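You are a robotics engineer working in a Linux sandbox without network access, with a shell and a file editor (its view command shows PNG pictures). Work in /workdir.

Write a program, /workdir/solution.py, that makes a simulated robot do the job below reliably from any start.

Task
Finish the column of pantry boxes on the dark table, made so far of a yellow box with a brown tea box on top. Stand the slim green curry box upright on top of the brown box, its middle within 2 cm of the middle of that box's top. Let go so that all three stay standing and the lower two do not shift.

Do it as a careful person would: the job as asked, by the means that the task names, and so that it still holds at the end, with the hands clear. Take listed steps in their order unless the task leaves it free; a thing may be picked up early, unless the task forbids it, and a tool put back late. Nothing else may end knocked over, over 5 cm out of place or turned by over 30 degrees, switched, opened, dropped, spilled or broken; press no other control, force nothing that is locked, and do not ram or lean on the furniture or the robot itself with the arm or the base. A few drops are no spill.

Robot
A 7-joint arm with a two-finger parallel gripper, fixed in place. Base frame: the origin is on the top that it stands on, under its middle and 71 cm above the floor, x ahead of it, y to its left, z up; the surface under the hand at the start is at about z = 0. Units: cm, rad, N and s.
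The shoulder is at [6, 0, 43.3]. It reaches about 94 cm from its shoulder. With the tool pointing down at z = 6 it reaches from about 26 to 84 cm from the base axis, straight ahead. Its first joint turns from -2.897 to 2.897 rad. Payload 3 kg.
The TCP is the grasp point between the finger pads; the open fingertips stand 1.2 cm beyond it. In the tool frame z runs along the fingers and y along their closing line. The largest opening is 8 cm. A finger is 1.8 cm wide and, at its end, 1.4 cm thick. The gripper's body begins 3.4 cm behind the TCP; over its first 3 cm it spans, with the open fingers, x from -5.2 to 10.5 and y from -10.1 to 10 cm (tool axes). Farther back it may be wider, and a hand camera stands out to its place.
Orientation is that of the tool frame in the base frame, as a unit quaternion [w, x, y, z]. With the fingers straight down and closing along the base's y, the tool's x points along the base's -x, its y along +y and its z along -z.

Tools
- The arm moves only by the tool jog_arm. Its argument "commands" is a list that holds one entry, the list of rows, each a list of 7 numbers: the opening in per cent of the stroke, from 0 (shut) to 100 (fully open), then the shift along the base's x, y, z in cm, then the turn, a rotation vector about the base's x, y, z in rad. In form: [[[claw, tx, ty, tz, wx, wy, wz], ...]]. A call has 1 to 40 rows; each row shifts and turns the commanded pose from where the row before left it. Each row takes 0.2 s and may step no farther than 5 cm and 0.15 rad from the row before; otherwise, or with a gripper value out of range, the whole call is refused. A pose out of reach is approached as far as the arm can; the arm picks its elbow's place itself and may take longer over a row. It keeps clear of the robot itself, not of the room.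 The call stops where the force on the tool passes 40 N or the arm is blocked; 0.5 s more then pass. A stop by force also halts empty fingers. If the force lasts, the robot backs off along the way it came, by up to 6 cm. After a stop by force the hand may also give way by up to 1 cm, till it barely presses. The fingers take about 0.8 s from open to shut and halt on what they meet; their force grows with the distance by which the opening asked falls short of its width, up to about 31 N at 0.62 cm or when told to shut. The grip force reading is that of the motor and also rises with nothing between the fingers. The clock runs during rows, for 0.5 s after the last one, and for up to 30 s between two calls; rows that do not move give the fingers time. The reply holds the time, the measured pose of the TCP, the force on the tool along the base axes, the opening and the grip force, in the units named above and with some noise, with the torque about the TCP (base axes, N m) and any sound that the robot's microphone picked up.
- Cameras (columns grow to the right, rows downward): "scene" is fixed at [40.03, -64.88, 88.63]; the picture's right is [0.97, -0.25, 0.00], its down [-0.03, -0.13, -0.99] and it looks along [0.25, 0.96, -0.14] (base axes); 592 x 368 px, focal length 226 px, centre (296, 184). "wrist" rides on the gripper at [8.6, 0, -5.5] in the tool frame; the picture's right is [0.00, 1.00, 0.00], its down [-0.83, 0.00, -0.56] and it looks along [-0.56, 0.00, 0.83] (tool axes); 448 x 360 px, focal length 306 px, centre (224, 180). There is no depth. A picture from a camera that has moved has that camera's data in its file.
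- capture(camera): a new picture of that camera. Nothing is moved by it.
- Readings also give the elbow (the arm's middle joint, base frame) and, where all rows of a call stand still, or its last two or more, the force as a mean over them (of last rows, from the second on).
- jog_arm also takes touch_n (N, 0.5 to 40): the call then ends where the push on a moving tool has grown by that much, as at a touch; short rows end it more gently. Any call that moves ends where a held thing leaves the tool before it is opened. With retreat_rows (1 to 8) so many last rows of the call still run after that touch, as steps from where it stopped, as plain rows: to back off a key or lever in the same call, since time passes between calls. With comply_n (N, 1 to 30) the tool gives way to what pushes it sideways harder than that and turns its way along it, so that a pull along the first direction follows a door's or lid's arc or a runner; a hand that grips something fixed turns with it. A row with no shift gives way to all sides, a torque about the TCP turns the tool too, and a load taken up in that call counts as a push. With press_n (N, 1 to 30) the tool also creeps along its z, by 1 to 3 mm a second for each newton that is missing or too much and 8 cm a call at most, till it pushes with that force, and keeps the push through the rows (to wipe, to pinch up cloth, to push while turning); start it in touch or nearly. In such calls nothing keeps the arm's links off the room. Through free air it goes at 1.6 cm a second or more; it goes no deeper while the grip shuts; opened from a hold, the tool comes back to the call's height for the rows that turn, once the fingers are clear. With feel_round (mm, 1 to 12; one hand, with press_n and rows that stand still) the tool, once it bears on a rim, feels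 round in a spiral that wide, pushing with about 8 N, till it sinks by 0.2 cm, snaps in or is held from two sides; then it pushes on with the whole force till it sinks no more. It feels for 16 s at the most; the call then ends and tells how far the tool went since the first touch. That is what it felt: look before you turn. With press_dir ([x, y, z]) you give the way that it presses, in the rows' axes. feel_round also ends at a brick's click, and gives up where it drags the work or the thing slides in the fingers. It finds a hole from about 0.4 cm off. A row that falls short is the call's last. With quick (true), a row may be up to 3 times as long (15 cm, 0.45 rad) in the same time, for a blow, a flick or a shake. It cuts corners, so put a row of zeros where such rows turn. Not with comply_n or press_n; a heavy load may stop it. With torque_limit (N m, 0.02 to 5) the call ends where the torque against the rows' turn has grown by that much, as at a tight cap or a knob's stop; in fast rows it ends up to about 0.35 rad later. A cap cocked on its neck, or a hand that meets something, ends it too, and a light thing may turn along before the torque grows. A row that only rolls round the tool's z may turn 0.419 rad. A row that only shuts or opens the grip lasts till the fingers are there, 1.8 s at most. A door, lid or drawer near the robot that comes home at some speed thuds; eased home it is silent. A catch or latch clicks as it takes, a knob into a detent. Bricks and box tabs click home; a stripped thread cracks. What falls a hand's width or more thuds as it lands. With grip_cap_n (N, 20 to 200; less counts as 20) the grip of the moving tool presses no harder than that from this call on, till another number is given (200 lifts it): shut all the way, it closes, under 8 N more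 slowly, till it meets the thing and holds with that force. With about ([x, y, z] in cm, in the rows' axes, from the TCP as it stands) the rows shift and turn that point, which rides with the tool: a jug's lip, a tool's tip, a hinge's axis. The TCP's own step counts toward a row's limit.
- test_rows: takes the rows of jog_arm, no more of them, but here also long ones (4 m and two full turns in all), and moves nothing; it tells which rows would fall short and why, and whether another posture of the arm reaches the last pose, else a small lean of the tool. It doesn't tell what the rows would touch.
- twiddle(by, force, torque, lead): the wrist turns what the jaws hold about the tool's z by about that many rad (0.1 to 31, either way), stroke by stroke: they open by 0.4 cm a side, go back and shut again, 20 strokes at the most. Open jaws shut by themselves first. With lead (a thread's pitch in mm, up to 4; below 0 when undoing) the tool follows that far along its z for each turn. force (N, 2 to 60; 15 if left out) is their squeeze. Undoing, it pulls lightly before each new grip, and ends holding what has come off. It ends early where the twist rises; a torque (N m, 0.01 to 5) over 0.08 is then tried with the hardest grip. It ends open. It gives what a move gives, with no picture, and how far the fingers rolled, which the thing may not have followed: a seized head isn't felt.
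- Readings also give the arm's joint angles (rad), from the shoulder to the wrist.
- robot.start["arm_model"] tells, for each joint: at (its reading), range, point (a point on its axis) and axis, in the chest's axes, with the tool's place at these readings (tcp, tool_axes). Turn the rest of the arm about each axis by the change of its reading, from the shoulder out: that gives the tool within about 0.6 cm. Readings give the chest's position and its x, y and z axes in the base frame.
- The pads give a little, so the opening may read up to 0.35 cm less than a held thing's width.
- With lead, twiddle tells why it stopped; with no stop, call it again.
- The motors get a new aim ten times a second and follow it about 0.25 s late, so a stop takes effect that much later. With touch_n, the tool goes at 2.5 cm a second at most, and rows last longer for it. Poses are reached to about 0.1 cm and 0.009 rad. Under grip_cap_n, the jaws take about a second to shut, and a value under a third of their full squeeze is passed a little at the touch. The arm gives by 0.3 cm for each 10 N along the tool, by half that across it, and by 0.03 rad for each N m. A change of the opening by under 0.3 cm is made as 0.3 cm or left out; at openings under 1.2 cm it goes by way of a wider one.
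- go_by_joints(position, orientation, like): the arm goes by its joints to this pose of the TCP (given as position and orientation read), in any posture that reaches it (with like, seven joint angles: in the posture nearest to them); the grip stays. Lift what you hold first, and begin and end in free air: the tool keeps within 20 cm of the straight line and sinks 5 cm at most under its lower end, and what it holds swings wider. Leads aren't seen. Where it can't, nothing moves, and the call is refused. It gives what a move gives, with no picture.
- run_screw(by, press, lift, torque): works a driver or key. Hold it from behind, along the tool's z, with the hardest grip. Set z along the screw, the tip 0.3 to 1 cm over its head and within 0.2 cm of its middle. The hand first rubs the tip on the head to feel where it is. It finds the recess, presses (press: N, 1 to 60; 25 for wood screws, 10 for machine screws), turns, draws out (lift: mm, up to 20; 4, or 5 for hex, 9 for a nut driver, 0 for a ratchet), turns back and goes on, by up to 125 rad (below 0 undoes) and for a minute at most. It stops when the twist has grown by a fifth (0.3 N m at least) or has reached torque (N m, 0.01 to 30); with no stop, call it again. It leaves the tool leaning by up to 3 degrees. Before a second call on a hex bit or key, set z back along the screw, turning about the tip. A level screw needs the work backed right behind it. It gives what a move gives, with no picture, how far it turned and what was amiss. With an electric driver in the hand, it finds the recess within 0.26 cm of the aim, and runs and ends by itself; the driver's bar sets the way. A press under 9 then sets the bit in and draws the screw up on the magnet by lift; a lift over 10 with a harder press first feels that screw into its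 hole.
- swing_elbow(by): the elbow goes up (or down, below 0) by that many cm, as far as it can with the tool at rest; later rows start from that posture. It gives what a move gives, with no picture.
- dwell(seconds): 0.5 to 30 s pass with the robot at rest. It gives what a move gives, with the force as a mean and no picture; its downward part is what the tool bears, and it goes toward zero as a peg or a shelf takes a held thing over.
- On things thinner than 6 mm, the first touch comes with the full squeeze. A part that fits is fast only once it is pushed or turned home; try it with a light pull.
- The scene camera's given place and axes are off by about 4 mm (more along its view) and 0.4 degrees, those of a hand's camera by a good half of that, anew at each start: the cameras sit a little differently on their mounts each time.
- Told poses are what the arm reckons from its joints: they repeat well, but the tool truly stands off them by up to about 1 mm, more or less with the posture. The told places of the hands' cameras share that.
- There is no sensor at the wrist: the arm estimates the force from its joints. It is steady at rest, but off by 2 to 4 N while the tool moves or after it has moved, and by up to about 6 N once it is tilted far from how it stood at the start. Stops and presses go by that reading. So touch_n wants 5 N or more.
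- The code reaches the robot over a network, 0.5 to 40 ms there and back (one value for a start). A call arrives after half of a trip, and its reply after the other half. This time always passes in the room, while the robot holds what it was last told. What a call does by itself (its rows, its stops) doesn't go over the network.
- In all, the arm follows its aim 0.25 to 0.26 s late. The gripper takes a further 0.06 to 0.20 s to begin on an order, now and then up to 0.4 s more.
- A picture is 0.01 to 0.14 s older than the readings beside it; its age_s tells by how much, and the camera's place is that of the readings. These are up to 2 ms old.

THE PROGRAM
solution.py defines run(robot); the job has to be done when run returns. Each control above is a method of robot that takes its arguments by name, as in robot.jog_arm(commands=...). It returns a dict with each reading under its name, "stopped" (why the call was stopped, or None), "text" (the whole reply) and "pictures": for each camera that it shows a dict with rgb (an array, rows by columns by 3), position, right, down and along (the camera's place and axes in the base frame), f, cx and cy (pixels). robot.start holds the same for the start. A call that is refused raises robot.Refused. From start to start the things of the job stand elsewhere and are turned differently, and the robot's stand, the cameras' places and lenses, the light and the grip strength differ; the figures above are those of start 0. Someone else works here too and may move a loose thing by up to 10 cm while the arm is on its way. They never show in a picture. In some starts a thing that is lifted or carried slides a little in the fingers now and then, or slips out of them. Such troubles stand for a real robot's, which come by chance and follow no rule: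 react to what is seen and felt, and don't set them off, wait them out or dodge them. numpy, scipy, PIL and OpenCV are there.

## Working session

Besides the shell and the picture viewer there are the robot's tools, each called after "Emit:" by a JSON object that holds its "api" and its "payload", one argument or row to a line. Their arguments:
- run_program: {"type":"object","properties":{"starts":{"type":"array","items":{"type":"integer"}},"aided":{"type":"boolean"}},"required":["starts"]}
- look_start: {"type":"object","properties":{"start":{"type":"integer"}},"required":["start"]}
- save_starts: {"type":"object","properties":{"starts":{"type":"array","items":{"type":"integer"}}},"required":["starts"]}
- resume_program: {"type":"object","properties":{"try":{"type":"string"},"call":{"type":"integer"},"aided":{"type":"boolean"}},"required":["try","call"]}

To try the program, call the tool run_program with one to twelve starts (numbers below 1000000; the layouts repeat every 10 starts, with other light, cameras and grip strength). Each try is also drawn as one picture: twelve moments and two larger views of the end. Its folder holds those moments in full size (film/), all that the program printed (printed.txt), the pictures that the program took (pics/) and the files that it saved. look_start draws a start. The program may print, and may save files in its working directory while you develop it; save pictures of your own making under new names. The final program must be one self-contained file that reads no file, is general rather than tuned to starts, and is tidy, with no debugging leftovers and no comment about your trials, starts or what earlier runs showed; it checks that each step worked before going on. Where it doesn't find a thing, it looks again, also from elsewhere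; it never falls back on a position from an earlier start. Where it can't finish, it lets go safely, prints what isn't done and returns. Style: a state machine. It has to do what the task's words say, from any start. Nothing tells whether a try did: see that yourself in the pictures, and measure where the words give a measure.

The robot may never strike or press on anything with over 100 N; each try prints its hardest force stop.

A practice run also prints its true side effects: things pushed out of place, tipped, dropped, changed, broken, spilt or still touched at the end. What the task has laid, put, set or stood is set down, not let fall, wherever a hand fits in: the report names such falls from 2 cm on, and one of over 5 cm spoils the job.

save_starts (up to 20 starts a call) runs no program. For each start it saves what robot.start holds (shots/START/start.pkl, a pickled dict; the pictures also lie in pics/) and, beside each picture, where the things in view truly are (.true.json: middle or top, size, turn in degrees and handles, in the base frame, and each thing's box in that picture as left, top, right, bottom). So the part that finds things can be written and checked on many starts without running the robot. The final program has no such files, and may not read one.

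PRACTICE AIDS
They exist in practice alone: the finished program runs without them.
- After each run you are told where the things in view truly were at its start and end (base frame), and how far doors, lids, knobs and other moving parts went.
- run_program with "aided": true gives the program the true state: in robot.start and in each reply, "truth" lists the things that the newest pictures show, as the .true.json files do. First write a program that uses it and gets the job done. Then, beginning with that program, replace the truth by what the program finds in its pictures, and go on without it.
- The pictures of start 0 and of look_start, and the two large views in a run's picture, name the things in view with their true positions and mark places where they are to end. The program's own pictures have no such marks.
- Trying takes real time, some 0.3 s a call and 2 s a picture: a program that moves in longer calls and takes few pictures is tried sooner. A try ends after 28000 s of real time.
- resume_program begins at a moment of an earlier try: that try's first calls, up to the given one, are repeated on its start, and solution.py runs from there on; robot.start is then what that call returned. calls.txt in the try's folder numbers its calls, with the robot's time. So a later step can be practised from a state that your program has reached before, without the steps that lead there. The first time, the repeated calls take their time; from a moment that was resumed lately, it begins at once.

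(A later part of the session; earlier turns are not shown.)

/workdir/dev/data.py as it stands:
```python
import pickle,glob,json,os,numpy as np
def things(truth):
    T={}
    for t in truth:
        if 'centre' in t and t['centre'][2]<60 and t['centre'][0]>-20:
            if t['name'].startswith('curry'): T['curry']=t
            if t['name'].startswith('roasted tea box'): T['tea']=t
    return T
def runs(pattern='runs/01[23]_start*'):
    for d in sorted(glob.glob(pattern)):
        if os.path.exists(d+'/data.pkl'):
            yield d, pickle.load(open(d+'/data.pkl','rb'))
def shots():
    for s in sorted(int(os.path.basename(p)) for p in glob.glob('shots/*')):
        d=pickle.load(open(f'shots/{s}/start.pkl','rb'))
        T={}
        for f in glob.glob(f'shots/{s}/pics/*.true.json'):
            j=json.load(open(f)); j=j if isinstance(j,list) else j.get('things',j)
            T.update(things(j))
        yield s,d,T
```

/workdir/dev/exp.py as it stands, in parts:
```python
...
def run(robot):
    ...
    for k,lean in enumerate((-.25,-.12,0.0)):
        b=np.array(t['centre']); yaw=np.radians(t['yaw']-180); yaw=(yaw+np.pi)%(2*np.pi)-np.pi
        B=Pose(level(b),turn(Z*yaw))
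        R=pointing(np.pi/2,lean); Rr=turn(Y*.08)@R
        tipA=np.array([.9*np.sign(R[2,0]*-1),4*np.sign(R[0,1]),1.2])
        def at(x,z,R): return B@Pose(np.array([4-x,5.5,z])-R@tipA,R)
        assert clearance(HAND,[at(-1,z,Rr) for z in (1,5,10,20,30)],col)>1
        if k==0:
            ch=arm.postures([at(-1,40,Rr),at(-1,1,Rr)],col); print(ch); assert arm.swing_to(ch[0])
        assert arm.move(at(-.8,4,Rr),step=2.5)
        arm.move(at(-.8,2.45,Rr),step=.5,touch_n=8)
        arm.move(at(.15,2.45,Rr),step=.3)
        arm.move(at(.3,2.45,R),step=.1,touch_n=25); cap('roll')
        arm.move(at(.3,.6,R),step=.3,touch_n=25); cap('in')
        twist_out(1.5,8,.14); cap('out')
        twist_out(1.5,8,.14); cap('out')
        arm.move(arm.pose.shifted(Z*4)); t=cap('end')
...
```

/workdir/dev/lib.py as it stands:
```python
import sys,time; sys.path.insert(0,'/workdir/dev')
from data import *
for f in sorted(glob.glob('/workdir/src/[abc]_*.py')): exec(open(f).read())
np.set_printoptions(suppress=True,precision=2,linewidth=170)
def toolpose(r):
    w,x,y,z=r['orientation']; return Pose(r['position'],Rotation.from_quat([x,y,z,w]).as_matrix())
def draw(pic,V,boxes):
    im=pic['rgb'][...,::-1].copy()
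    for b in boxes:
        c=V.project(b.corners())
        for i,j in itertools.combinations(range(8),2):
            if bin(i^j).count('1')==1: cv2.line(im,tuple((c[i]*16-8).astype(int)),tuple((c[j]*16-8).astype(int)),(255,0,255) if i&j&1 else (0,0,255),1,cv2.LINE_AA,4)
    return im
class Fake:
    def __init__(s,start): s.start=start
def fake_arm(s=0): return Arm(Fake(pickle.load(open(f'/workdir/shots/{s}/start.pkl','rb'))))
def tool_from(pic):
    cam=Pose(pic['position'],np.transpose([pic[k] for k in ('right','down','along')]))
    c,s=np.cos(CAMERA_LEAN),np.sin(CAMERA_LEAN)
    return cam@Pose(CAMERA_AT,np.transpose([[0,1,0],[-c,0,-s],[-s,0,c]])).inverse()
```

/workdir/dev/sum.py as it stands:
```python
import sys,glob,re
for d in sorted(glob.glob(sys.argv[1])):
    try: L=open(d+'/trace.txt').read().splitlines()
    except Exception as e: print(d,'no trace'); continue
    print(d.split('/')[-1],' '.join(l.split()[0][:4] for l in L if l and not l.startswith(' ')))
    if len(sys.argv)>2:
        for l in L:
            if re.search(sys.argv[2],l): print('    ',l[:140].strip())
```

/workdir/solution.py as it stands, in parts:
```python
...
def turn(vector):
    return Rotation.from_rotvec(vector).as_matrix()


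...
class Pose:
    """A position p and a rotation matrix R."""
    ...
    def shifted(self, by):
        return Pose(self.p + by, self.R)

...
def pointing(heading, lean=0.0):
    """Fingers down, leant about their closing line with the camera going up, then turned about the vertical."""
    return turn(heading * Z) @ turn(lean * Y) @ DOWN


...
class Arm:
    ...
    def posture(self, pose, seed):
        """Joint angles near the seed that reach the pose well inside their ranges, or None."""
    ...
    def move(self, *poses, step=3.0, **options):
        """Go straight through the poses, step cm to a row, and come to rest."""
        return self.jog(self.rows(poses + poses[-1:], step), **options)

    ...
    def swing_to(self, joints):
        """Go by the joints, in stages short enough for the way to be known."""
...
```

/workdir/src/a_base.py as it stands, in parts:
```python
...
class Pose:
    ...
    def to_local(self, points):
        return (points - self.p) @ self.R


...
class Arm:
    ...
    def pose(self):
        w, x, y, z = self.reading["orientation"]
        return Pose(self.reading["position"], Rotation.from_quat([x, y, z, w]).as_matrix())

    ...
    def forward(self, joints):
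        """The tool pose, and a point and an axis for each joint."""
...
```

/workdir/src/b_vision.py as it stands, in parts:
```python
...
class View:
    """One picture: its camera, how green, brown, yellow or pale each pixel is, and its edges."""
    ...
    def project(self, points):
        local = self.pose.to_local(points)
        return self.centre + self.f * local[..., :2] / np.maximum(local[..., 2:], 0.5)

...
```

Emit:
{"api": "run_program", "payload": {
  "starts": [211,216,218,220,221,222,36,8,223,224,225,226],
  "aided": true
}}

```text
start 211: the program ran to its end; ended at 48 s after 30 calls; force stops 0; side effects: none; picture: runs/030_start211/film.png
truly, at the start (base frame, cm): curry roux box middle [21.9, 56.7, 8.0], turned 180.0 degrees; roasted tea box middle [30.0, 50.0, 21.0], turned 180.0 degrees
truly, at the end (base frame, cm): curry roux box middle [30.0, 50.0, 35.0], turned 180.0 degrees; roasted tea box middle [30.0, 50.0, 21.0], turned 180.0 degrees
truly, parts that move: dumpling press leaf turns from 0 (shut) to 180 (open) degrees: -0 at the start, -0 to -0 on the way, -0 at the end; rice cooker start key slides from 0 (shut) to 2 (open) mm: -0 at the start, -0 to -0 on the way, -0 at the end
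Done: the curry box stands on the brown box, 0.2 cm from the middle of its top.

start 216: the program ran to its end; ended at 51 s after 30 calls; force stops 0; side effects: none; picture: runs/030_start216/film.png
truly, at the start (base frame, cm): curry roux box middle [18.8, 60.9, 8.0], turned 180.0 degrees; roasted tea box middle [30.0, 50.0, 21.0], turned 180.0 degrees
truly, at the end (base frame, cm): curry roux box middle [29.9, 50.1, 35.0], turned -180.0 degrees; roasted tea box middle [30.0, 50.0, 21.0], turned 180.0 degrees
truly, parts that move: hot water unlock key slides from 0 (shut) to 2 (open) mm: -0 at the start, -0 to -0 on the way, -0 at the end; hot water key slides from 0 (shut) to 2 (open) mm: -0 at the start, -0 to -0 on the way, -0 at the end; rice cooker start key slides from 0 (shut) to 2 (open) mm: -0 at the start, -0 to -0 on the way, -0 at the end; dumpling press leaf turns from 0 (shut) to 180 (open) degrees: -0 at the start, -0 to -0 on the way, -0 at the end; rice cooker cancel key slides from 0 (shut) to 2 (open) mm: -0 at the start, -0 to -0 on the way, -0 at the end
Done: the curry box stands on the brown box, 0.1 cm from the middle of its top.

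start 218: the program ran to its end; ended at 48 s after 30 calls; force stops 0; side effects: none; picture: runs/030_start218/film.png
truly, at the start (base frame, cm): curry roux box middle [21.8, 68.7, 8.0], turned 180.0 degrees; roasted tea box middle [30.0, 50.0, 21.0], turned 180.0 degrees
truly, at the end (base frame, cm): curry roux box middle [30.1, 50.0, 35.0], turned 180.0 degrees; roasted tea box middle [30.0, 50.0, 21.0], turned 180.0 degrees
truly, parts that move: dumpling press leaf turns from 0 (shut) to 180 (open) degrees: -0 at the start, -0 to -0 on the way, -0 at the end
Done: the curry box stands on the brown box, 0.0 cm from the middle of its top.

start 220: the program ran to its end; ended at 80 s after 51 calls; force stops 0; side effects: none; picture: runs/030_start220/film.png
truly, at the start (base frame, cm): curry roux box middle [12.0, 65.2, 8.0], turned 180.0 degrees; roasted tea box middle [25.0, 50.0, 21.0], turned 180.0 degrees
truly, at the end (base frame, cm): curry roux box middle [25.1, 49.9, 35.0], turned 180.0 degrees; roasted tea box middle [25.0, 50.0, 21.0], turned 180.0 degrees
truly, parts that move: dumpling press leaf turns from 0 (shut) to 180 (open) degrees: -0 at the start, -0 to -0 on the way, -0 at the end; rice cooker start key slides from 0 (shut) to 2 (open) mm: -0 at the start, -0 to -0 on the way, -0 at the end; rice cooker cancel key slides from 0 (shut) to 2 (open) mm: -0 at the start, -0 to -0 on the way, -0 at the end
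The curry box has slid in the fingers.
Done: the curry box stands on the brown box, 0.2 cm from the middle of its top.

start 221: the program ran to its end; ended at 37 s after 24 calls; force stops 0; side effects: curry tipped; picture: runs/030_start221/film.png
truly, at the start (base frame, cm): curry roux box middle [21.9, 56.7, 8.0], turned 180.0 degrees; roasted tea box middle [30.0, 50.0, 21.0], turned 180.0 degrees
truly, at the end (base frame, cm): curry roux box middle [9.8, 69.7, 2.7], turned -118.0 degrees; roasted tea box middle [30.0, 50.0, 21.0], turned 180.0 degrees
truly, parts that move: dumpling press leaf turns from 0 (shut) to 180 (open) degrees: -0 at the start, -0 to -0 on the way, -0 at the end; rice cooker start key slides from 0 (shut) to 2 (open) mm: -0 at the start, -0 to -0 on the way, -0 at the end
The curry box slipped out of the fingers.
Not done: the curry box is not standing on the column, because it lies on its side.

start 222: the program ran to its end; ended at 50 s after 30 calls; force stops 0; side effects: none; picture: runs/030_start222/film.png
truly, at the start (base frame, cm): curry roux box middle [26.1, 74.9, 8.0], turned 180.0 degrees; roasted tea box middle [30.0, 50.0, 21.0], turned 180.0 degrees
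truly, at the end (base frame, cm): curry roux box middle [30.1, 50.0, 35.0], turned 180.0 degrees; roasted tea box middle [30.0, 50.0, 21.0], turned 180.0 degrees
truly, parts that move: dumpling press leaf turns from 0 (shut) to 180 (open) degrees: -0 at the start, -0 to -0 on the way, -0 at the end; hot water key slides from 0 (shut) to 2 (open) mm: -0 at the start, -0 to -0 on the way, -0 at the end; hot water unlock key slides from 0 (shut) to 2 (open) mm: -0 at the start, -0 to -0 on the way, -0 at the end
Done: the curry box stands on the brown box, 0.1 cm from the middle of its top.

start 36: the program ran to its end; ended at 81 s after 52 calls; force stops 0; side effects: curry tipped; picture: runs/030_start36/film.png
truly, at the start (base frame, cm): curry roux box middle [18.8, 60.9, 8.0], turned 180.0 degrees; roasted tea box middle [30.0, 50.0, 21.0], turned 180.0 degrees
truly, at the end (base frame, cm): curry roux box middle [20.7, 45.9, 1.4], turned -171.0 degrees; roasted tea box middle [30.2, 50.0, 21.0], turned -177.0 degrees
truly, parts that move: rice cooker start key slides from 0 (shut) to 2 (open) mm: -0 at the start, -0 to -0 on the way, -0 at the end; dumpling press leaf turns from 0 (shut) to 180 (open) degrees: -0 at the start, -0 to -0 on the way, -0 at the end
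The curry box has slid in the fingers.
The curry box slipped out of the fingers.
Not done: the curry box is not standing on the column, because it lies on its side.

start 8: the program ran to its end; ended at 52 s after 30 calls; force stops 0; side effects: none; picture: runs/030_start8/film.png
truly, at the start (base frame, cm): curry roux box middle [21.8, 68.7, 8.0], turned 180.0 degrees; roasted tea box middle [30.0, 50.0, 21.0], turned 180.0 degrees
truly, at the end (base frame, cm): curry roux box middle [30.2, 50.1, 35.0], turned 179.0 degrees; roasted tea box middle [30.0, 50.0, 21.0], turned 180.0 degrees
truly, parts that move: dumpling press leaf turns from 0 (shut) to 180 (open) degrees: -0 at the start, -0 to -0 on the way, -0 at the end
Done: the curry box stands on the brown box, 0.4 cm from the middle of its top.

start 223: the program ran to its end; ended at 49 s after 30 calls; force stops 0; side effects: none; picture: runs/030_start223/film.png
truly, at the start (base frame, cm): curry roux box middle [22.7, 62.3, 8.0], turned 180.0 degrees; roasted tea box middle [30.0, 50.0, 21.0], turned 180.0 degrees
truly, at the end (base frame, cm): curry roux box middle [30.0, 50.0, 35.0], turned -180.0 degrees; roasted tea box middle [30.0, 50.0, 21.0], turned 180.0 degrees
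truly, parts that move: hot water unlock key slides from 0 (shut) to 2 (open) mm: -0 at the start, -0 to -0 on the way, -0 at the end; hot water key slides from 0 (shut) to 2 (open) mm: -0 at the start, -0 to -0 on the way, -0 at the end; dumpling press leaf turns from 0 (shut) to 180 (open) degrees: -0 at the start, -0 to -0 on the way, -0 at the end; rice cooker start key slides from 0 (shut) to 2 (open) mm: -0 at the start, -0 to -0 on the way, -0 at the end; rice cooker cancel key slides from 0 (shut) to 2 (open) mm: -0 at the start, -0 to -0 on the way, -0 at the end
Done: the curry box stands on the brown box, 0.1 cm from the middle of its top.

start 224: the program ran to its end; ended at 51 s after 30 calls; force stops 0; side effects: none; picture: runs/030_start224/film.png
truly, at the start (base frame, cm): curry roux box middle [19.5, 64.5, 8.0], turned 180.0 degrees; roasted tea box middle [30.0, 50.0, 21.0], turned 180.0 degrees
truly, at the end (base frame, cm): curry roux box middle [30.0, 50.0, 35.0], turned 180.0 degrees; roasted tea box middle [30.0, 50.0, 21.0], turned 180.0 degrees
truly, parts that move: dumpling press leaf turns from 0 (shut) to 180 (open) degrees: -0 at the start, -0 to -0 on the way, -0 at the end; rice cooker start key slides from 0 (shut) to 2 (open) mm: -0 at the start, -0 to -0 on the way, -0 at the end
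Done: the curry box stands on the brown box, 0.1 cm from the middle of its top.

start 225: the program ran to its end; ended at 50 s after 30 calls; force stops 0; side effects: none; picture: runs/030_start225/film.png
truly, at the start (base frame, cm): curry roux box middle [18.6, 67.2, 8.0], turned 180.0 degrees; roasted tea box middle [25.0, 50.0, 21.0], turned 180.0 degrees
truly, at the end (base frame, cm): curry roux box middle [25.0, 49.9, 35.0], turned 179.0 degrees; roasted tea box middle [25.0, 50.0, 21.0], turned 180.0 degrees
truly, parts that move: dumpling press leaf turns from 0 (shut) to 180 (open) degrees: -0 at the start, -0 to -0 on the way, -0 at the end
Done: the curry box stands on the brown box, 0.2 cm from the middle of its top.

start 226: the program ran to its end; ended at 51 s after 30 calls; force stops 0; side effects: none; picture: runs/030_start226/film.png
truly, at the start (base frame, cm): curry roux box middle [18.8, 60.9, 8.0], turned 180.0 degrees; roasted tea box middle [30.0, 50.0, 21.0], turned 180.0 degrees
truly, at the end (base frame, cm): curry roux box middle [30.1, 50.0, 35.0], turned 180.0 degrees; roasted tea box middle [30.0, 50.0, 21.0], turned 180.0 degrees
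truly, parts that move: dumpling press leaf turns from 0 (shut) to 180 (open) degrees: -0 at the start, -0 to -0 on the way, -0 at the end; rice cooker start key slides from 0 (shut) to 2 (open) mm: -0 at the start, -0 to -0 on the way, -0 at the end
Done: the curry box stands on the brown box, 0.1 cm from the middle of its top.
```

```bash
cd /workdir && python dev/sum.py 'runs/030_start[23][26][1]' 'STOP'; python dev/sum.py 'runs/030_start36' 'STOP'; tail -4 runs/030_start36/trace.txt | cut -c1-150; tail -4 runs/030_start221/trace.txt | cut -c1-150; tail -3 runs/030_start36/calls.txt; tail -3 runs/030_start221/calls.txt; python - <<'E'
import pickle,cv2,numpy as np
ims=[]
for s in (36,221):
    P=pickle.load(open(f'runs/030_start{s}/pics.pkl','rb'))
    ims.append(cv2.resize(P[-1]['pictures']['wrist']['rgb'][...,::-1].copy(),None,fx=1.4,fy=1.4))
    print([t for t in P[-1]['truth'] if 'curry' in t['name']])
cv2.imwrite('pics/tmp.png',np.hstack(ims))
E
```

```text
030_start221 surv appr take lift carr back surv stan let_
     STOP [19.52 57.89 29.85] F=[0.6, -0.7, 0.3] stopped in row 8: the held thing left the tool; the commanded pose is now the measured one
030_start36 surv appr take lift put_ rele surv appr take lift carr back surv stan let_
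     STOP [18.96 60.87 16.31] F=[-0.7, 3.6, 1.9] stopped in row 7: the force on the tool changed by as much as was asked; the commanded pose n
     STOP [22.76 57.29 40.94] F=[-0.2, 0.9, 0.0] stopped in row 14: the held thing left the tool; the commanded pose is now the measured one
   find_column [30.15 49.99 21.  ] rot[0. 0. 4.] c0.30 e0.73 v1.00
   find_curry [20.98 46.33  1.4 ] rot[90.  7.  7.] c0.80 e0.76 v0.94
stand_up t=78.0 tcp=[12.14 27.53 49.  ] gap=8.0 j=[ 1.26 -0.92  0.07  2.68  0.06  1.37  0.14]
let_go t=78.0 tcp=[12.14 27.53 49.  ] gap=8.0 j=[ 1.26 -0.92  0.07  2.68  0.06  1.37  0.14]
   find_column [29.97 50.09 21.  ] rot[ 0.  0. -0.] c0.81 e0.81 v1.00
   find_curry [ 9.54 69.76  1.4 ] rot[-80. -49.  49.] c0.86 e0.78 v1.00
stand_up t=33.9 tcp=[28.7  59.49 53.08] gap=8.0 j=[ 1.22  0.18  0.08  1.61 -0.3   1.28 -1.77]
let_go t=33.9 tcp=[28.7  59.49 53.08] gap=8.0 j=[ 1.22  0.18  0.08  1.61 -0.3   1.28 -1.77]
50 78.0 s jog_arm
51 78.0 s capture
52 80.9 s jog_arm
22 33.9 s jog_arm
23 33.9 s capture
24 36.9 s jog_arm
[{'name': 'curry roux box', 'centre': [20.7, 45.9, 1.4], 'size': [8.0, 2.8, 16.0], 'yaw': -171.0, 'tilt': 90, 'foot_top_z': [0.0, 2.8]}]
[{'name': 'curry roux box', 'centre': [9.8, 69.7, 2.7], 'size': [8.0, 2.8, 16.0], 'yaw': -118.0, 'tilt': 83, 'foot_top_z': [0.0, 5.4]}]
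```

View /workdir/pics/tmp.png

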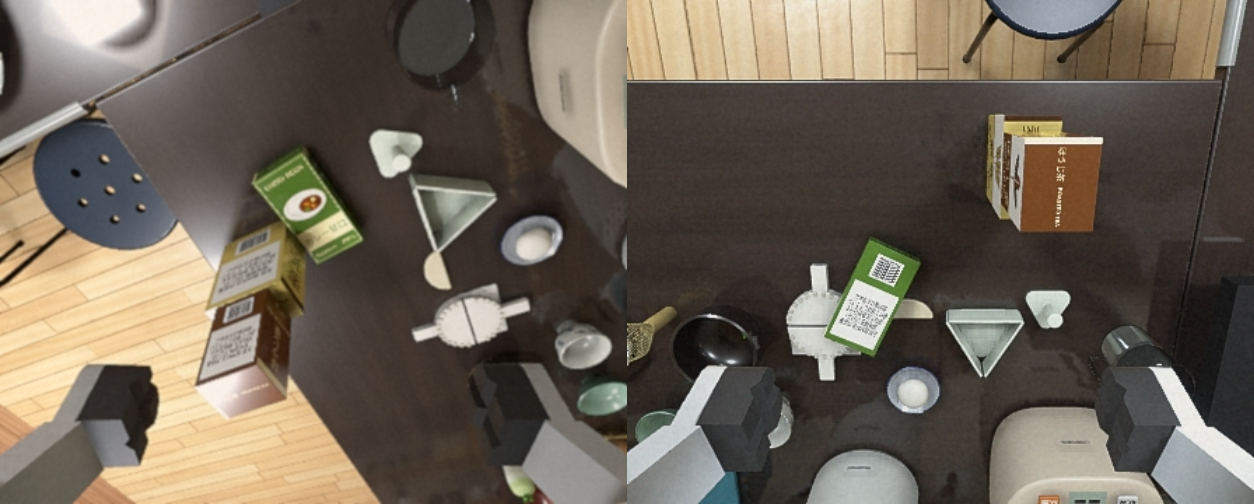

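```bash
cd /workdir && python - <<'E'
s=open('dev/exp.py').read()
s=s.replace("[4-x,5.5,z]","[4-x,-5.5,z]").replace("at(-1,40,Rr),at(-1,1,Rr)],col","at(-1,36,Rr),at(-1,1,Rr)],col")
open('dev/exp.py','w').write(s)
E
cat src/[ab]_*.py dev/exp.py > solution.py
```

```text
(no output)
```

Emit:
{"api": "resume_program", "payload": {
  "try": "030_start36",
  "call": 51,
  "aided": true
}}

```text
start 36: the program crashed; ended at 104 s after 16 calls; force stops 1, the hardest at 40 N; side effects: curry tipped; picture: runs/031_start36/film.png
truly, at the start (base frame, cm): curry roux box middle [18.8, 60.9, 8.0], turned 180.0 degrees; roasted tea box middle [30.0, 50.0, 21.0], turned 180.0 degrees
truly, at the end (base frame, cm): curry roux box middle [20.3, 46.5, 1.4], turned -171.0 degrees; roasted tea box middle [31.9, 49.1, 21.0], turned -156.0 degrees; barley tea box middle [30.2, 49.9, 7.5], turned -177.0 degrees; rice ball plunger middle [6.7, 43.1, 2.5], turned 90.0 degrees; rice ball mould middle [1.8, 53.0, 2.0], turned 90.0 degrees; folded dumpling skin middle [7.5, 65.0, 0.4], turned 90.0 degrees; cooked rice portion middle [-7.0, 64.0, 2.5], turned 90.0 degrees; soy sauce dish middle [-7.0, 64.0, 0.9], turned 90.0 degrees; dumpling press middle [6.8, 77.0, 0.9], turned 90.0 degrees; dumpling press leaf middle [1.4, 77.0, 1.1], turned to -0.0 degrees (shut 0.0, open 180.0); rice cooker middle [-24.0, 40.0, 8.3], turned 90.0 degrees
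truly, parts that move: dumpling press leaf turns from 0 (shut) to 180 (open) degrees: -0 at the start, -0 to -0 on the way, -0 at the end
start [12.14 27.51 49.  ] 8.0 [0.2, 2.1, 1.5] False ([20.7, 45.9, 1.4], -171.0, 90)
[array([ 1.12, -0.31,  0.02,  2.6 ,  0.32,  0.71, -0.81]), array([ 0.99,  0.78,  0.3 ,  2.21,  1.78, -0.01, -2.31])]
roll [21.19 41.04  4.13] 7.98 [1.5, 3.5, 12.3] False ([20.5, 45.9, 1.4], -171.0, 90)
in [21.11 40.89  3.01] 8.0 [1.7, 1.6, 2.8] True ([20.4, 45.9, 1.4], -171.0, 90)
out [21.12 40.96  4.48] 8.0 [1.1, 1.7, 1.7] False ([20.3, 46.5, 1.4], -171.0, 90)
out [21.11 40.96  6.01] 8.0 [-0.5, 1.7, -0.1] False ([20.3, 46.5, 1.4], -171.0, 90)
end [21.15 40.99 10.08] 8.0 [-0.1, 2.0, 1.3] False ([20.3, 46.5, 1.4], -171.0, 90)
Traceback (most recent call last):
  File "solution.py", line 559, in run
    assert clearance(HAND,[at(-1,z,Rr) for z in (1,5,10,20,30)],col)>1
           ^^^^^^^^^^^^^^^^^^^^^^^^^^^^^^^^^^^^^^^^^^^^^^^^^^^^^^^^^^^
AssertionError
```

View /workdir/runs/031_start36/film.png

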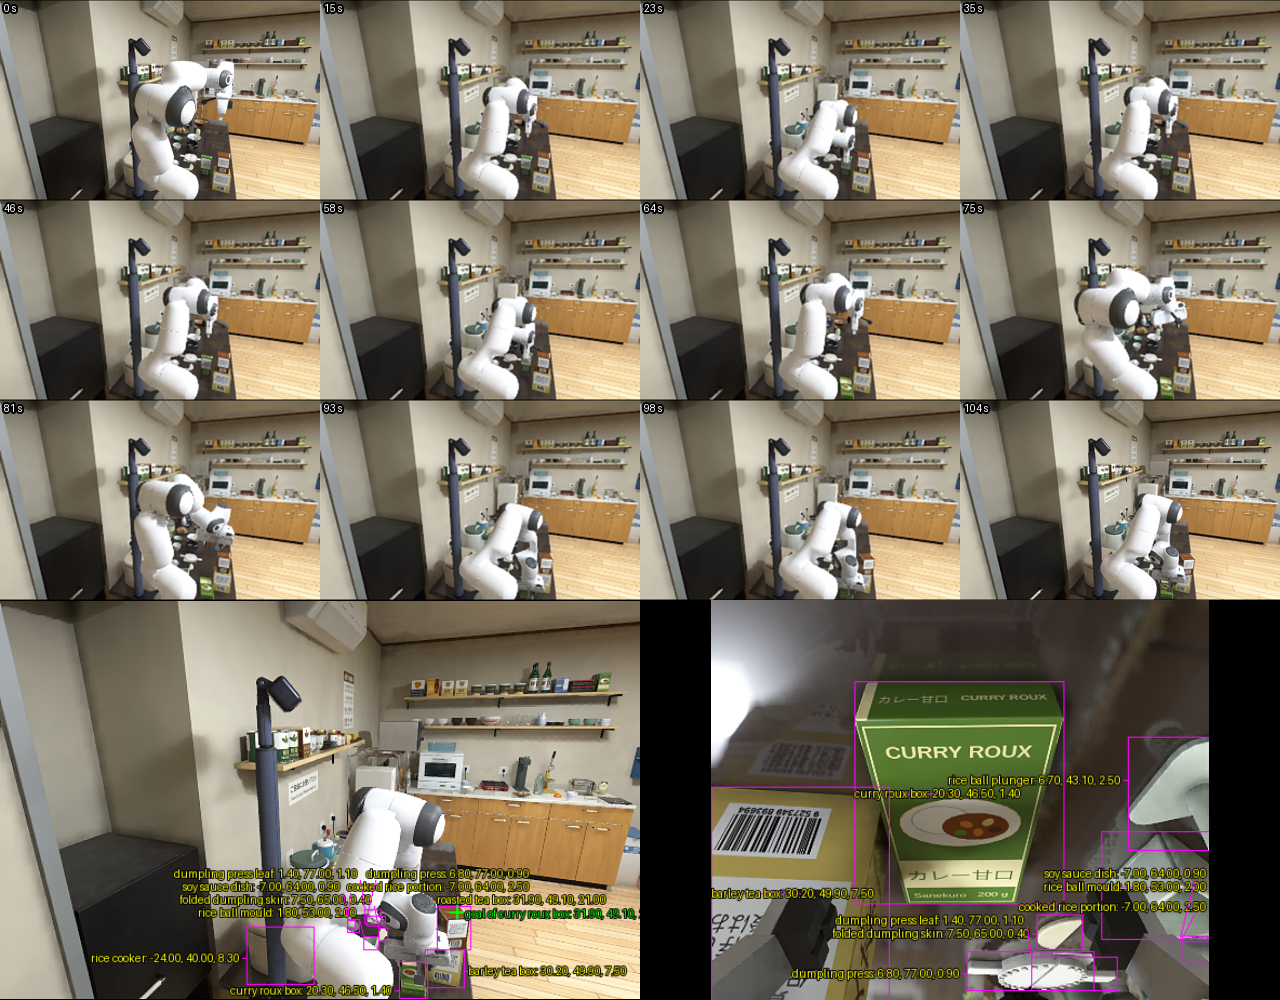

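```bash
cd /workdir && tail -17 runs/031_start36/calls.txt | tr '\n' ';'; ls runs/031_start36 runs/031_start36/film; python - <<'E'
exec(open('dev/lib.py').read())
arm=fake_arm(6)
print(arm.zero); print(arm.points); print(arm.axes)
for q in ([1.12,-0.31,0.02,2.6,0.32,0.71,-0.81],[0.99,0.78,0.3,2.21,1.78,-0.01,-2.31],[0,0,0,0,0,0,0]):
    T,P,A=arm.forward(np.array(q,float)); print(T.p,T.R[:,2]); print(np.c_[P,A])
E
```

```text
51 78.0 s capture;52 78.0 s capture;53 79.4 s go_by_joints;54 80.8 s go_by_joints;55 84.1 s jog_arm;56 85.6 s jog_arm;57 86.9 s jog_arm;58 91.5 s jog_arm;59 91.5 s capture;60 93.0 s jog_arm;61 93.0 s capture;62 98.4 s jog_arm;63 98.4 s capture;64 102.7 s jog_arm;65 102.7 s capture;66 103.9 s jog_arm;67 103.9 s capture;runs/031_start36:
calls.txt
film
film.png
pics
printed.txt
solution.py

runs/031_start36/film:
00_0s.png
01_15s.png
02_23s.png
03_35s.png
04_46s.png
05_58s.png
06_64s.png
07_75s.png
08_81s.png
09_93s.png
10_98s.png
11_104s.png
[ 1.28 -0.51  0.03  2.32  0.02  1.33  1.3 ]
[[  5.99   0.    43.31]
 [  5.99   0.    43.31]
 [  1.59 -14.77  70.9 ]
 [  3.4   -7.8   74.92]
 [ 13.61  30.1   73.68]
 [ 13.61  30.1   73.68]
 [ 15.92  38.6   62.98]]
[[ 0.    0.    1.  ]
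 [-0.96  0.29  0.  ]
 [-0.14 -0.47  0.87]
 [-0.97  0.26 -0.01]
 [ 0.26  0.94 -0.24]
 [-0.96  0.26  0.  ]
 [-0.    0.   -1.  ]]
[22.66 41.22 37.83] [-0.11  0.23 -0.97]
[[ 5.99  0.   43.31  0.    0.    1.  ]
 [ 5.99  0.   43.31 -0.9   0.44  0.  ]
 [ 1.79 -8.67 73.41 -0.13 -0.27  0.95]
 [ 5.06 -1.53 75.92 -0.91  0.42 -0.01]
 [19.54 29.59 56.83  0.32  0.68 -0.66]
 [19.54 29.59 56.83 -0.78  0.59  0.23]
 [23.79 38.9  47.49 -0.11  0.23 -0.97]]
[22.11 41.19  2.64] [-0.12  0.23 -0.97]
[[ 5.99  0.   43.31  0.    0.    1.  ]
 [ 5.99  0.   43.31 -0.84  0.55  0.  ]
 [18.18 18.59 65.77  0.39  0.59  0.71]
 [19.22 24.61 60.23 -0.91  0.35  0.21]
 [17.43 41.11 24.64 -0.13  0.23 -0.96]
 [17.43 41.11 24.64  0.57  0.82  0.12]
 [23.32 38.89 12.29 -0.12  0.23 -0.97]]
[ -2.81  -0.   134.01] [ 0. -0.  1.]
[[  5.99   0.    43.31   0.     0.     1.  ]
 [  5.99   0.    43.31   0.     1.     0.  ]
 [  6.     0.    74.91   0.    -0.     1.  ]
 [ 14.24   0.    74.91   0.     1.     0.  ]
 [  6.    -0.01 113.31   0.    -0.     1.  ]
 [  6.    -0.01 113.31   0.     1.     0.  ]
 [ -2.81  -0.   124.01   0.    -0.     1.  ]]
```

```bash
cd /workdir && cat > dev/links.py <<'E'
exec(open('/workdir/dev/lib.py').read())
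def balls(arm,q):
    T,P,A=arm.forward(q)
    out=[(P[3]+s*A[3],6.5) for s in (-5,0,5)]
    out+=[(P[5]-d*A[4],6.2) for d in (32,27,22)]
    out+=[(P[5]-d*A[4]+s*A[5],r) for d,s,r in ((17,4.5,5.0),(12,7,4.5),(6,8.5,4.5),(0,8,5.2),(0,4,5.2),(0,-0.5,5.2))]
    j7=T.p-21*T.R[:,2]
    out+=[((P[5]+j7)/2,5.2)]+[(j7+d*T.R[:,2],4.7) for d in (-4,0,4)]
    return out
ims=[]
for s in (1,3,4,9,16,24):
    d=pickle.load(open(f'shots/{s}/start.pkl','rb')); arm=Arm(Fake(d)); pic=d['pictures']['scene']; V=View(pic)
    im=cv2.resize(pic['rgb'][...,::-1].copy(),None,fx=3,fy=3,interpolation=cv2.INTER_CUBIC)
    for c,r in balls(arm,arm.joints):
        cv2.circle(im,tuple((V.project(c)*3).astype(int)),int(3*r*V.f/V.pose.to_local(c)[2]),(0,0,255),1,cv2.LINE_AA)
    u,v=(V.project(arm.forward(arm.joints)[1][[3,5]].mean(0))*3).astype(int)
    im=np.pad(im,((300,300),(300,300),(0,0))); ims.append(im[v+130:v+530,u+80:u+520]); print(s,arm.joints)
cv2.imwrite('pics/tmp.png',np.vstack([np.hstack(ims[:3]),np.hstack(ims[3:])]))
E
python dev/links.py
```

```text
1 [ 1.05 -0.4   0.42  2.05  0.16  1.46  1.42]
3 [ 0.76 -0.17  0.07  1.94  0.01  1.36  0.81]
4 [ 1.36 -0.33 -0.21  2.08 -0.07  1.39  1.18]
9 [ 1.24 -0.51  0.04  2.25  0.02  1.4   1.27]
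16 [ 0.7  -1.11  0.77  2.33  0.69  1.74  1.24]
24 [ 0.62 -1.1   0.73  2.22  0.67  1.83  1.21]Traceback (most recent call last):
  File "/workdir/dev/links.py", line 18, in <module>
    cv2.imwrite('pics/tmp.png',np.vstack([np.hstack(ims[:3]),np.hstack(ims[3:])]))
                                          ~~~~~~~~~^^^^^^^^^
    return _nx.concatenate(arrs, 1, dtype=dtype, casting=casting)
           ~~~~~~~~~~~~~~~^^^^^^^^^^^^^^^^^^^^^^^^^^^^^^^^^^^^^^^
ValueError: all the input array dimensions except for the concatenation axis must match exactly, but along dimension 0, the array at index 0 has size 0 and the array at index 2 has size 400
```

View /workdir/pics/tmp.png

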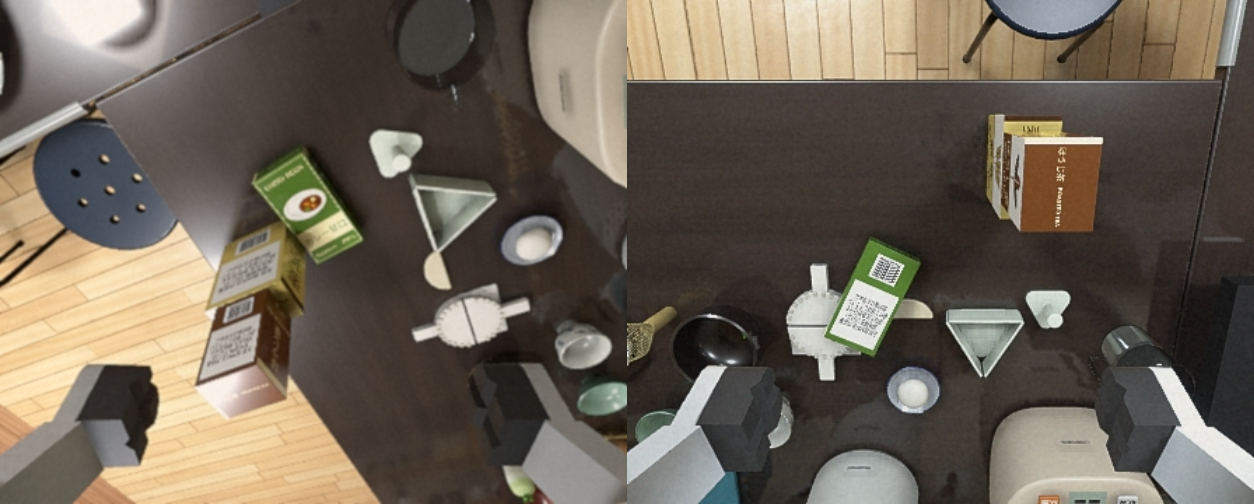

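```bash
cd /workdir && sed -i 's/im=np.pad(im,((300,300),(300,300),(0,0))); ims.append(im\[v+130:v+530,u+80:u+520\])/ims.append(cv2.getRectSubPix(im,(440,400),(float(u),float(max(v,200)))))/' dev/links.py && python dev/links.py >/dev/null && echo ok
```

```text
ok
```

View /workdir/pics/tmp.png

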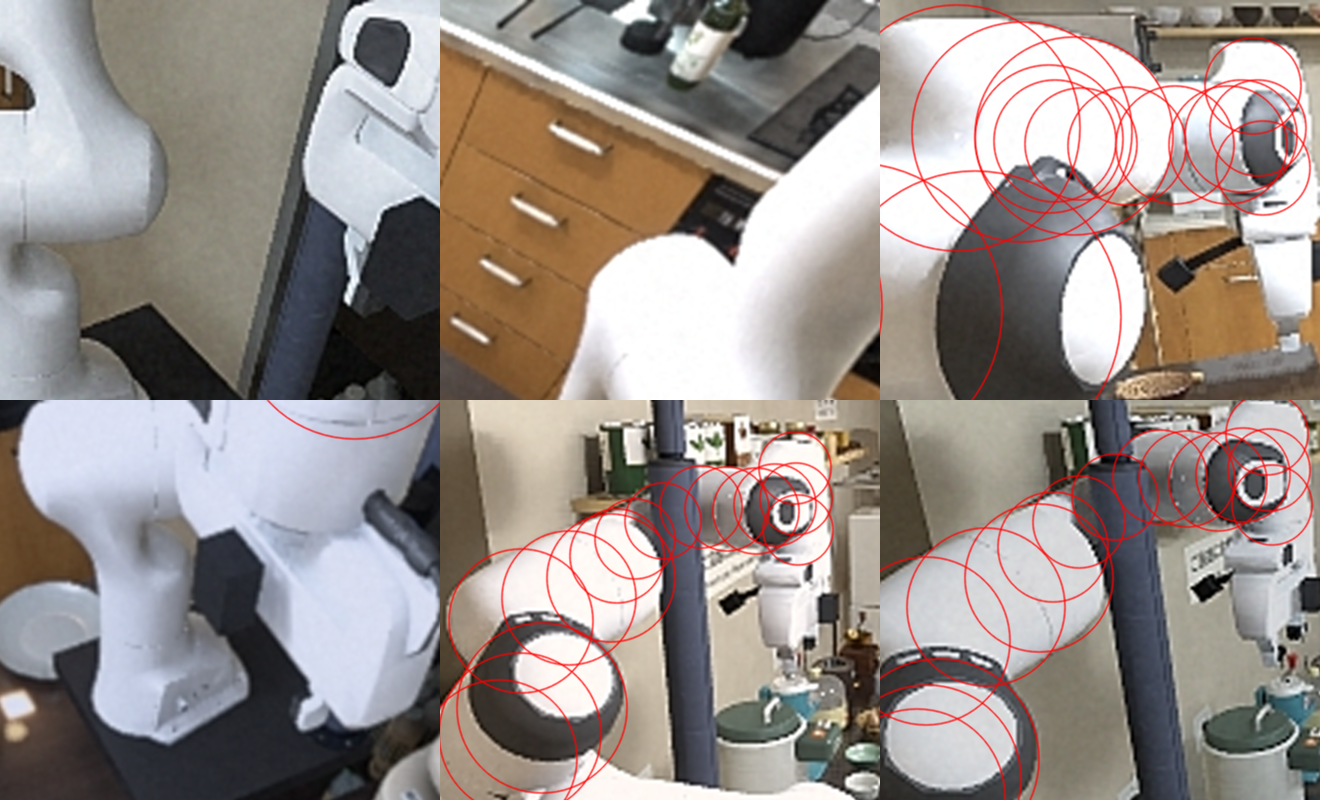

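```bash
cd /workdir && cat > dev/exp.py <<'E'

def run(robot):
    np.set_printoptions(suppress=True,precision=2,linewidth=150)
    arm = Arm(robot)
    for seed,R in (([1.9,.5,-.8,1.5,.4,1.2,0.],pointing(np.pi/2,.3)),([1.3,.4,0,1.7,1.2,1.,0.],pointing(0.2,-.9)),([1.9,.5,-.8,1.5,0,.3,-3.3],pointing(-np.pi/2,.6))):
        P=Pose((16,66,55),R); q=arm.posture(P,np.array(seed)); print('plan',q,arm.swing_to(q),arm.joints)
        for d in (-Z*28,Z*28):
            P=P.shifted(d); q=arm.posture(P,arm.joints); print(arm.move(P,step=2.5),q,arm.joints)
        T=turn(R[:,1]*.15)
        print(arm.move(*[Pose(P.p,T@R),Pose(P.p,T.T@R)]*5,P,step=3.5),arm.joints)
E
cat src/[ab]_*.py dev/exp.py > solution.py
```

```text
(no output)
```

Emit:
{"api": "resume_program", "payload": {
  "try": "023_start218",
  "call": 25
}}

```text
start 218: the program crashed; ended at 37 s after 0 calls; force stops 0; side effects: curry tipped; picture: runs/032_start218/film.png
truly, at the start (base frame, cm): curry roux box middle [21.8, 68.7, 8.0], turned 180.0 degrees; roasted tea box middle [30.0, 50.0, 21.0], turned 180.0 degrees
truly, at the end (base frame, cm): curry roux box middle [29.9, 66.5, 1.4], turned -180.0 degrees; roasted tea box middle [30.0, 50.0, 21.0], turned 180.0 degrees
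Traceback (most recent call last):
  File "solution.py", line 541, in run
    P=Pose((16,66,55),R); q=arm.posture(P,np.array(seed)); print('plan',q,arm.swing_to(q),arm.joints)
                                                                          ~~~~~~~~~~~~^^^
  File "solution.py", line 271, in swing_to
    n = int(np.ceil((np.abs(joints - start) / (0.5, 0.5, 0.5, 0.5, 0.5, 0.5, 1.2)).max()))
                            ~~~~~~~^~~~~~~
TypeError: unsupported operand type(s) for -: 'NoneType' and 'float'
```

```bash
cd /workdir && python - <<'E'
exec(open('dev/lib.py').read())
arm=fake_arm(8)
for seed,R in (([1.9,.5,-.8,1.5,.4,1.2,0.],pointing(np.pi/2,-.1)),([1.3,.4,0,1.7,1.2,1.,0.],pointing(0.2,.9)),([1.9,.5,-.8,1.5,0,.3,-3.3],pointing(-np.pi/2+.4,.6))):
    q=np.array(seed)
    for z in (50,25):
        q=arm.posture(Pose((16,66,z),R),q); print(q)
        if q is None: break
E
sed -i 's/pointing(np.pi\/2,.3)/pointing(np.pi\/2,-.1)/; s/pointing(0.2,-.9)/pointing(0.2,.9)/; s/pointing(-np.pi\/2,.6)/pointing(-np.pi\/2+.4,.6)/; s/(16,66,55)/(16,66,50)/; s/Z\*28/Z*25/g' dev/exp.py; cat src/[ab]_*.py dev/exp.py > solution.py
```

```text
[ 2.06  0.37 -0.77  1.54  0.29  1.25 -0.32]
[ 2.03  0.66 -0.68  1.8   0.6   0.78 -0.52]
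[ 1.2   0.71 -0.03  0.96  0.79  1.95  1.09]
[ 1.24  0.9  -0.04  1.25  0.76  1.6   0.78]
[ 0.06  0.55  1.47  1.94 -0.38  0.63 -3.5 ]
[ 0.54  0.74  0.82  2.07 -0.58  0.12 -3.46]
```

Emit:
{"api": "resume_program", "payload": {
  "try": "023_start218",
  "call": 25
}}

```text
start 218: the program ran to its end; ended at 91 s after 17 calls; force stops 0; side effects: curry tipped; picture: runs/033_start218/film.png
truly, at the start (base frame, cm): curry roux box middle [21.8, 68.7, 8.0], turned 180.0 degrees; roasted tea box middle [30.0, 50.0, 21.0], turned 180.0 degrees
truly, at the end (base frame, cm): curry roux box middle [29.9, 66.5, 1.4], turned -180.0 degrees; roasted tea box middle [30.0, 50.0, 21.0], turned 180.0 degrees; hot water key middle [-16.2, 75.2, 24.3], slid to -0.0 (shut 0.0, open 0.2)
truly, parts that move: dumpling press leaf turns from 0 (shut) to 180 (open) degrees: -0 at the start, -0 to -0 on the way, -0 at the end; hot water key slides from 0 (shut) to 2 (open) mm: -0 at the start, -0 to -0 on the way, -0 at the end
plan [ 2.06  0.37 -0.77  1.54  0.29  1.25 -0.32] True [ 2.    0.35 -0.69  1.54  0.26  1.24 -0.3 ]
True [ 1.97  0.64 -0.61  1.81  0.54  0.76 -0.49] [ 1.92  0.62 -0.55  1.81  0.48  0.74 -0.45]
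True [ 1.95  0.34 -0.64  1.54  0.23  1.24 -0.29] [ 1.98  0.35 -0.67  1.54  0.25  1.24 -0.29]
True [ 2.    0.35 -0.69  1.54  0.26  1.24 -0.3 ]
plan [ 1.2   0.71 -0.03  0.96  0.8   1.96  1.09] True [1.18 0.71 0.   0.97 0.78 1.94 1.09]
True [ 1.22  0.9  -0.01  1.25  0.73  1.59  0.79] [ 1.22  0.9  -0.01  1.24  0.73  1.59  0.79]
True [ 1.18  0.71 -0.    0.97  0.78  1.95  1.09] [1.15 0.7  0.06 0.98 0.74 1.93 1.1 ]
True [ 1.19  0.72 -0.01  0.95  0.78  1.96  1.1 ]
plan [ 0.06  0.55  1.47  1.94 -0.37  0.62 -3.5 ] True [ 0.06  0.57  1.48  1.94 -0.42  0.63 -3.47]
True [ 0.52  0.75  0.83  2.06 -0.64  0.13 -3.41] [ 0.48  0.79  0.87  2.04 -0.79  0.16 -3.3 ]
True [ 0.06  0.57  1.48  1.94 -0.41  0.63 -3.48] [ 0.06  0.63  1.5   1.93 -0.5   0.66 -3.43]
True [ 0.05  0.7   1.54  1.93 -0.61  0.69 -3.35]
```

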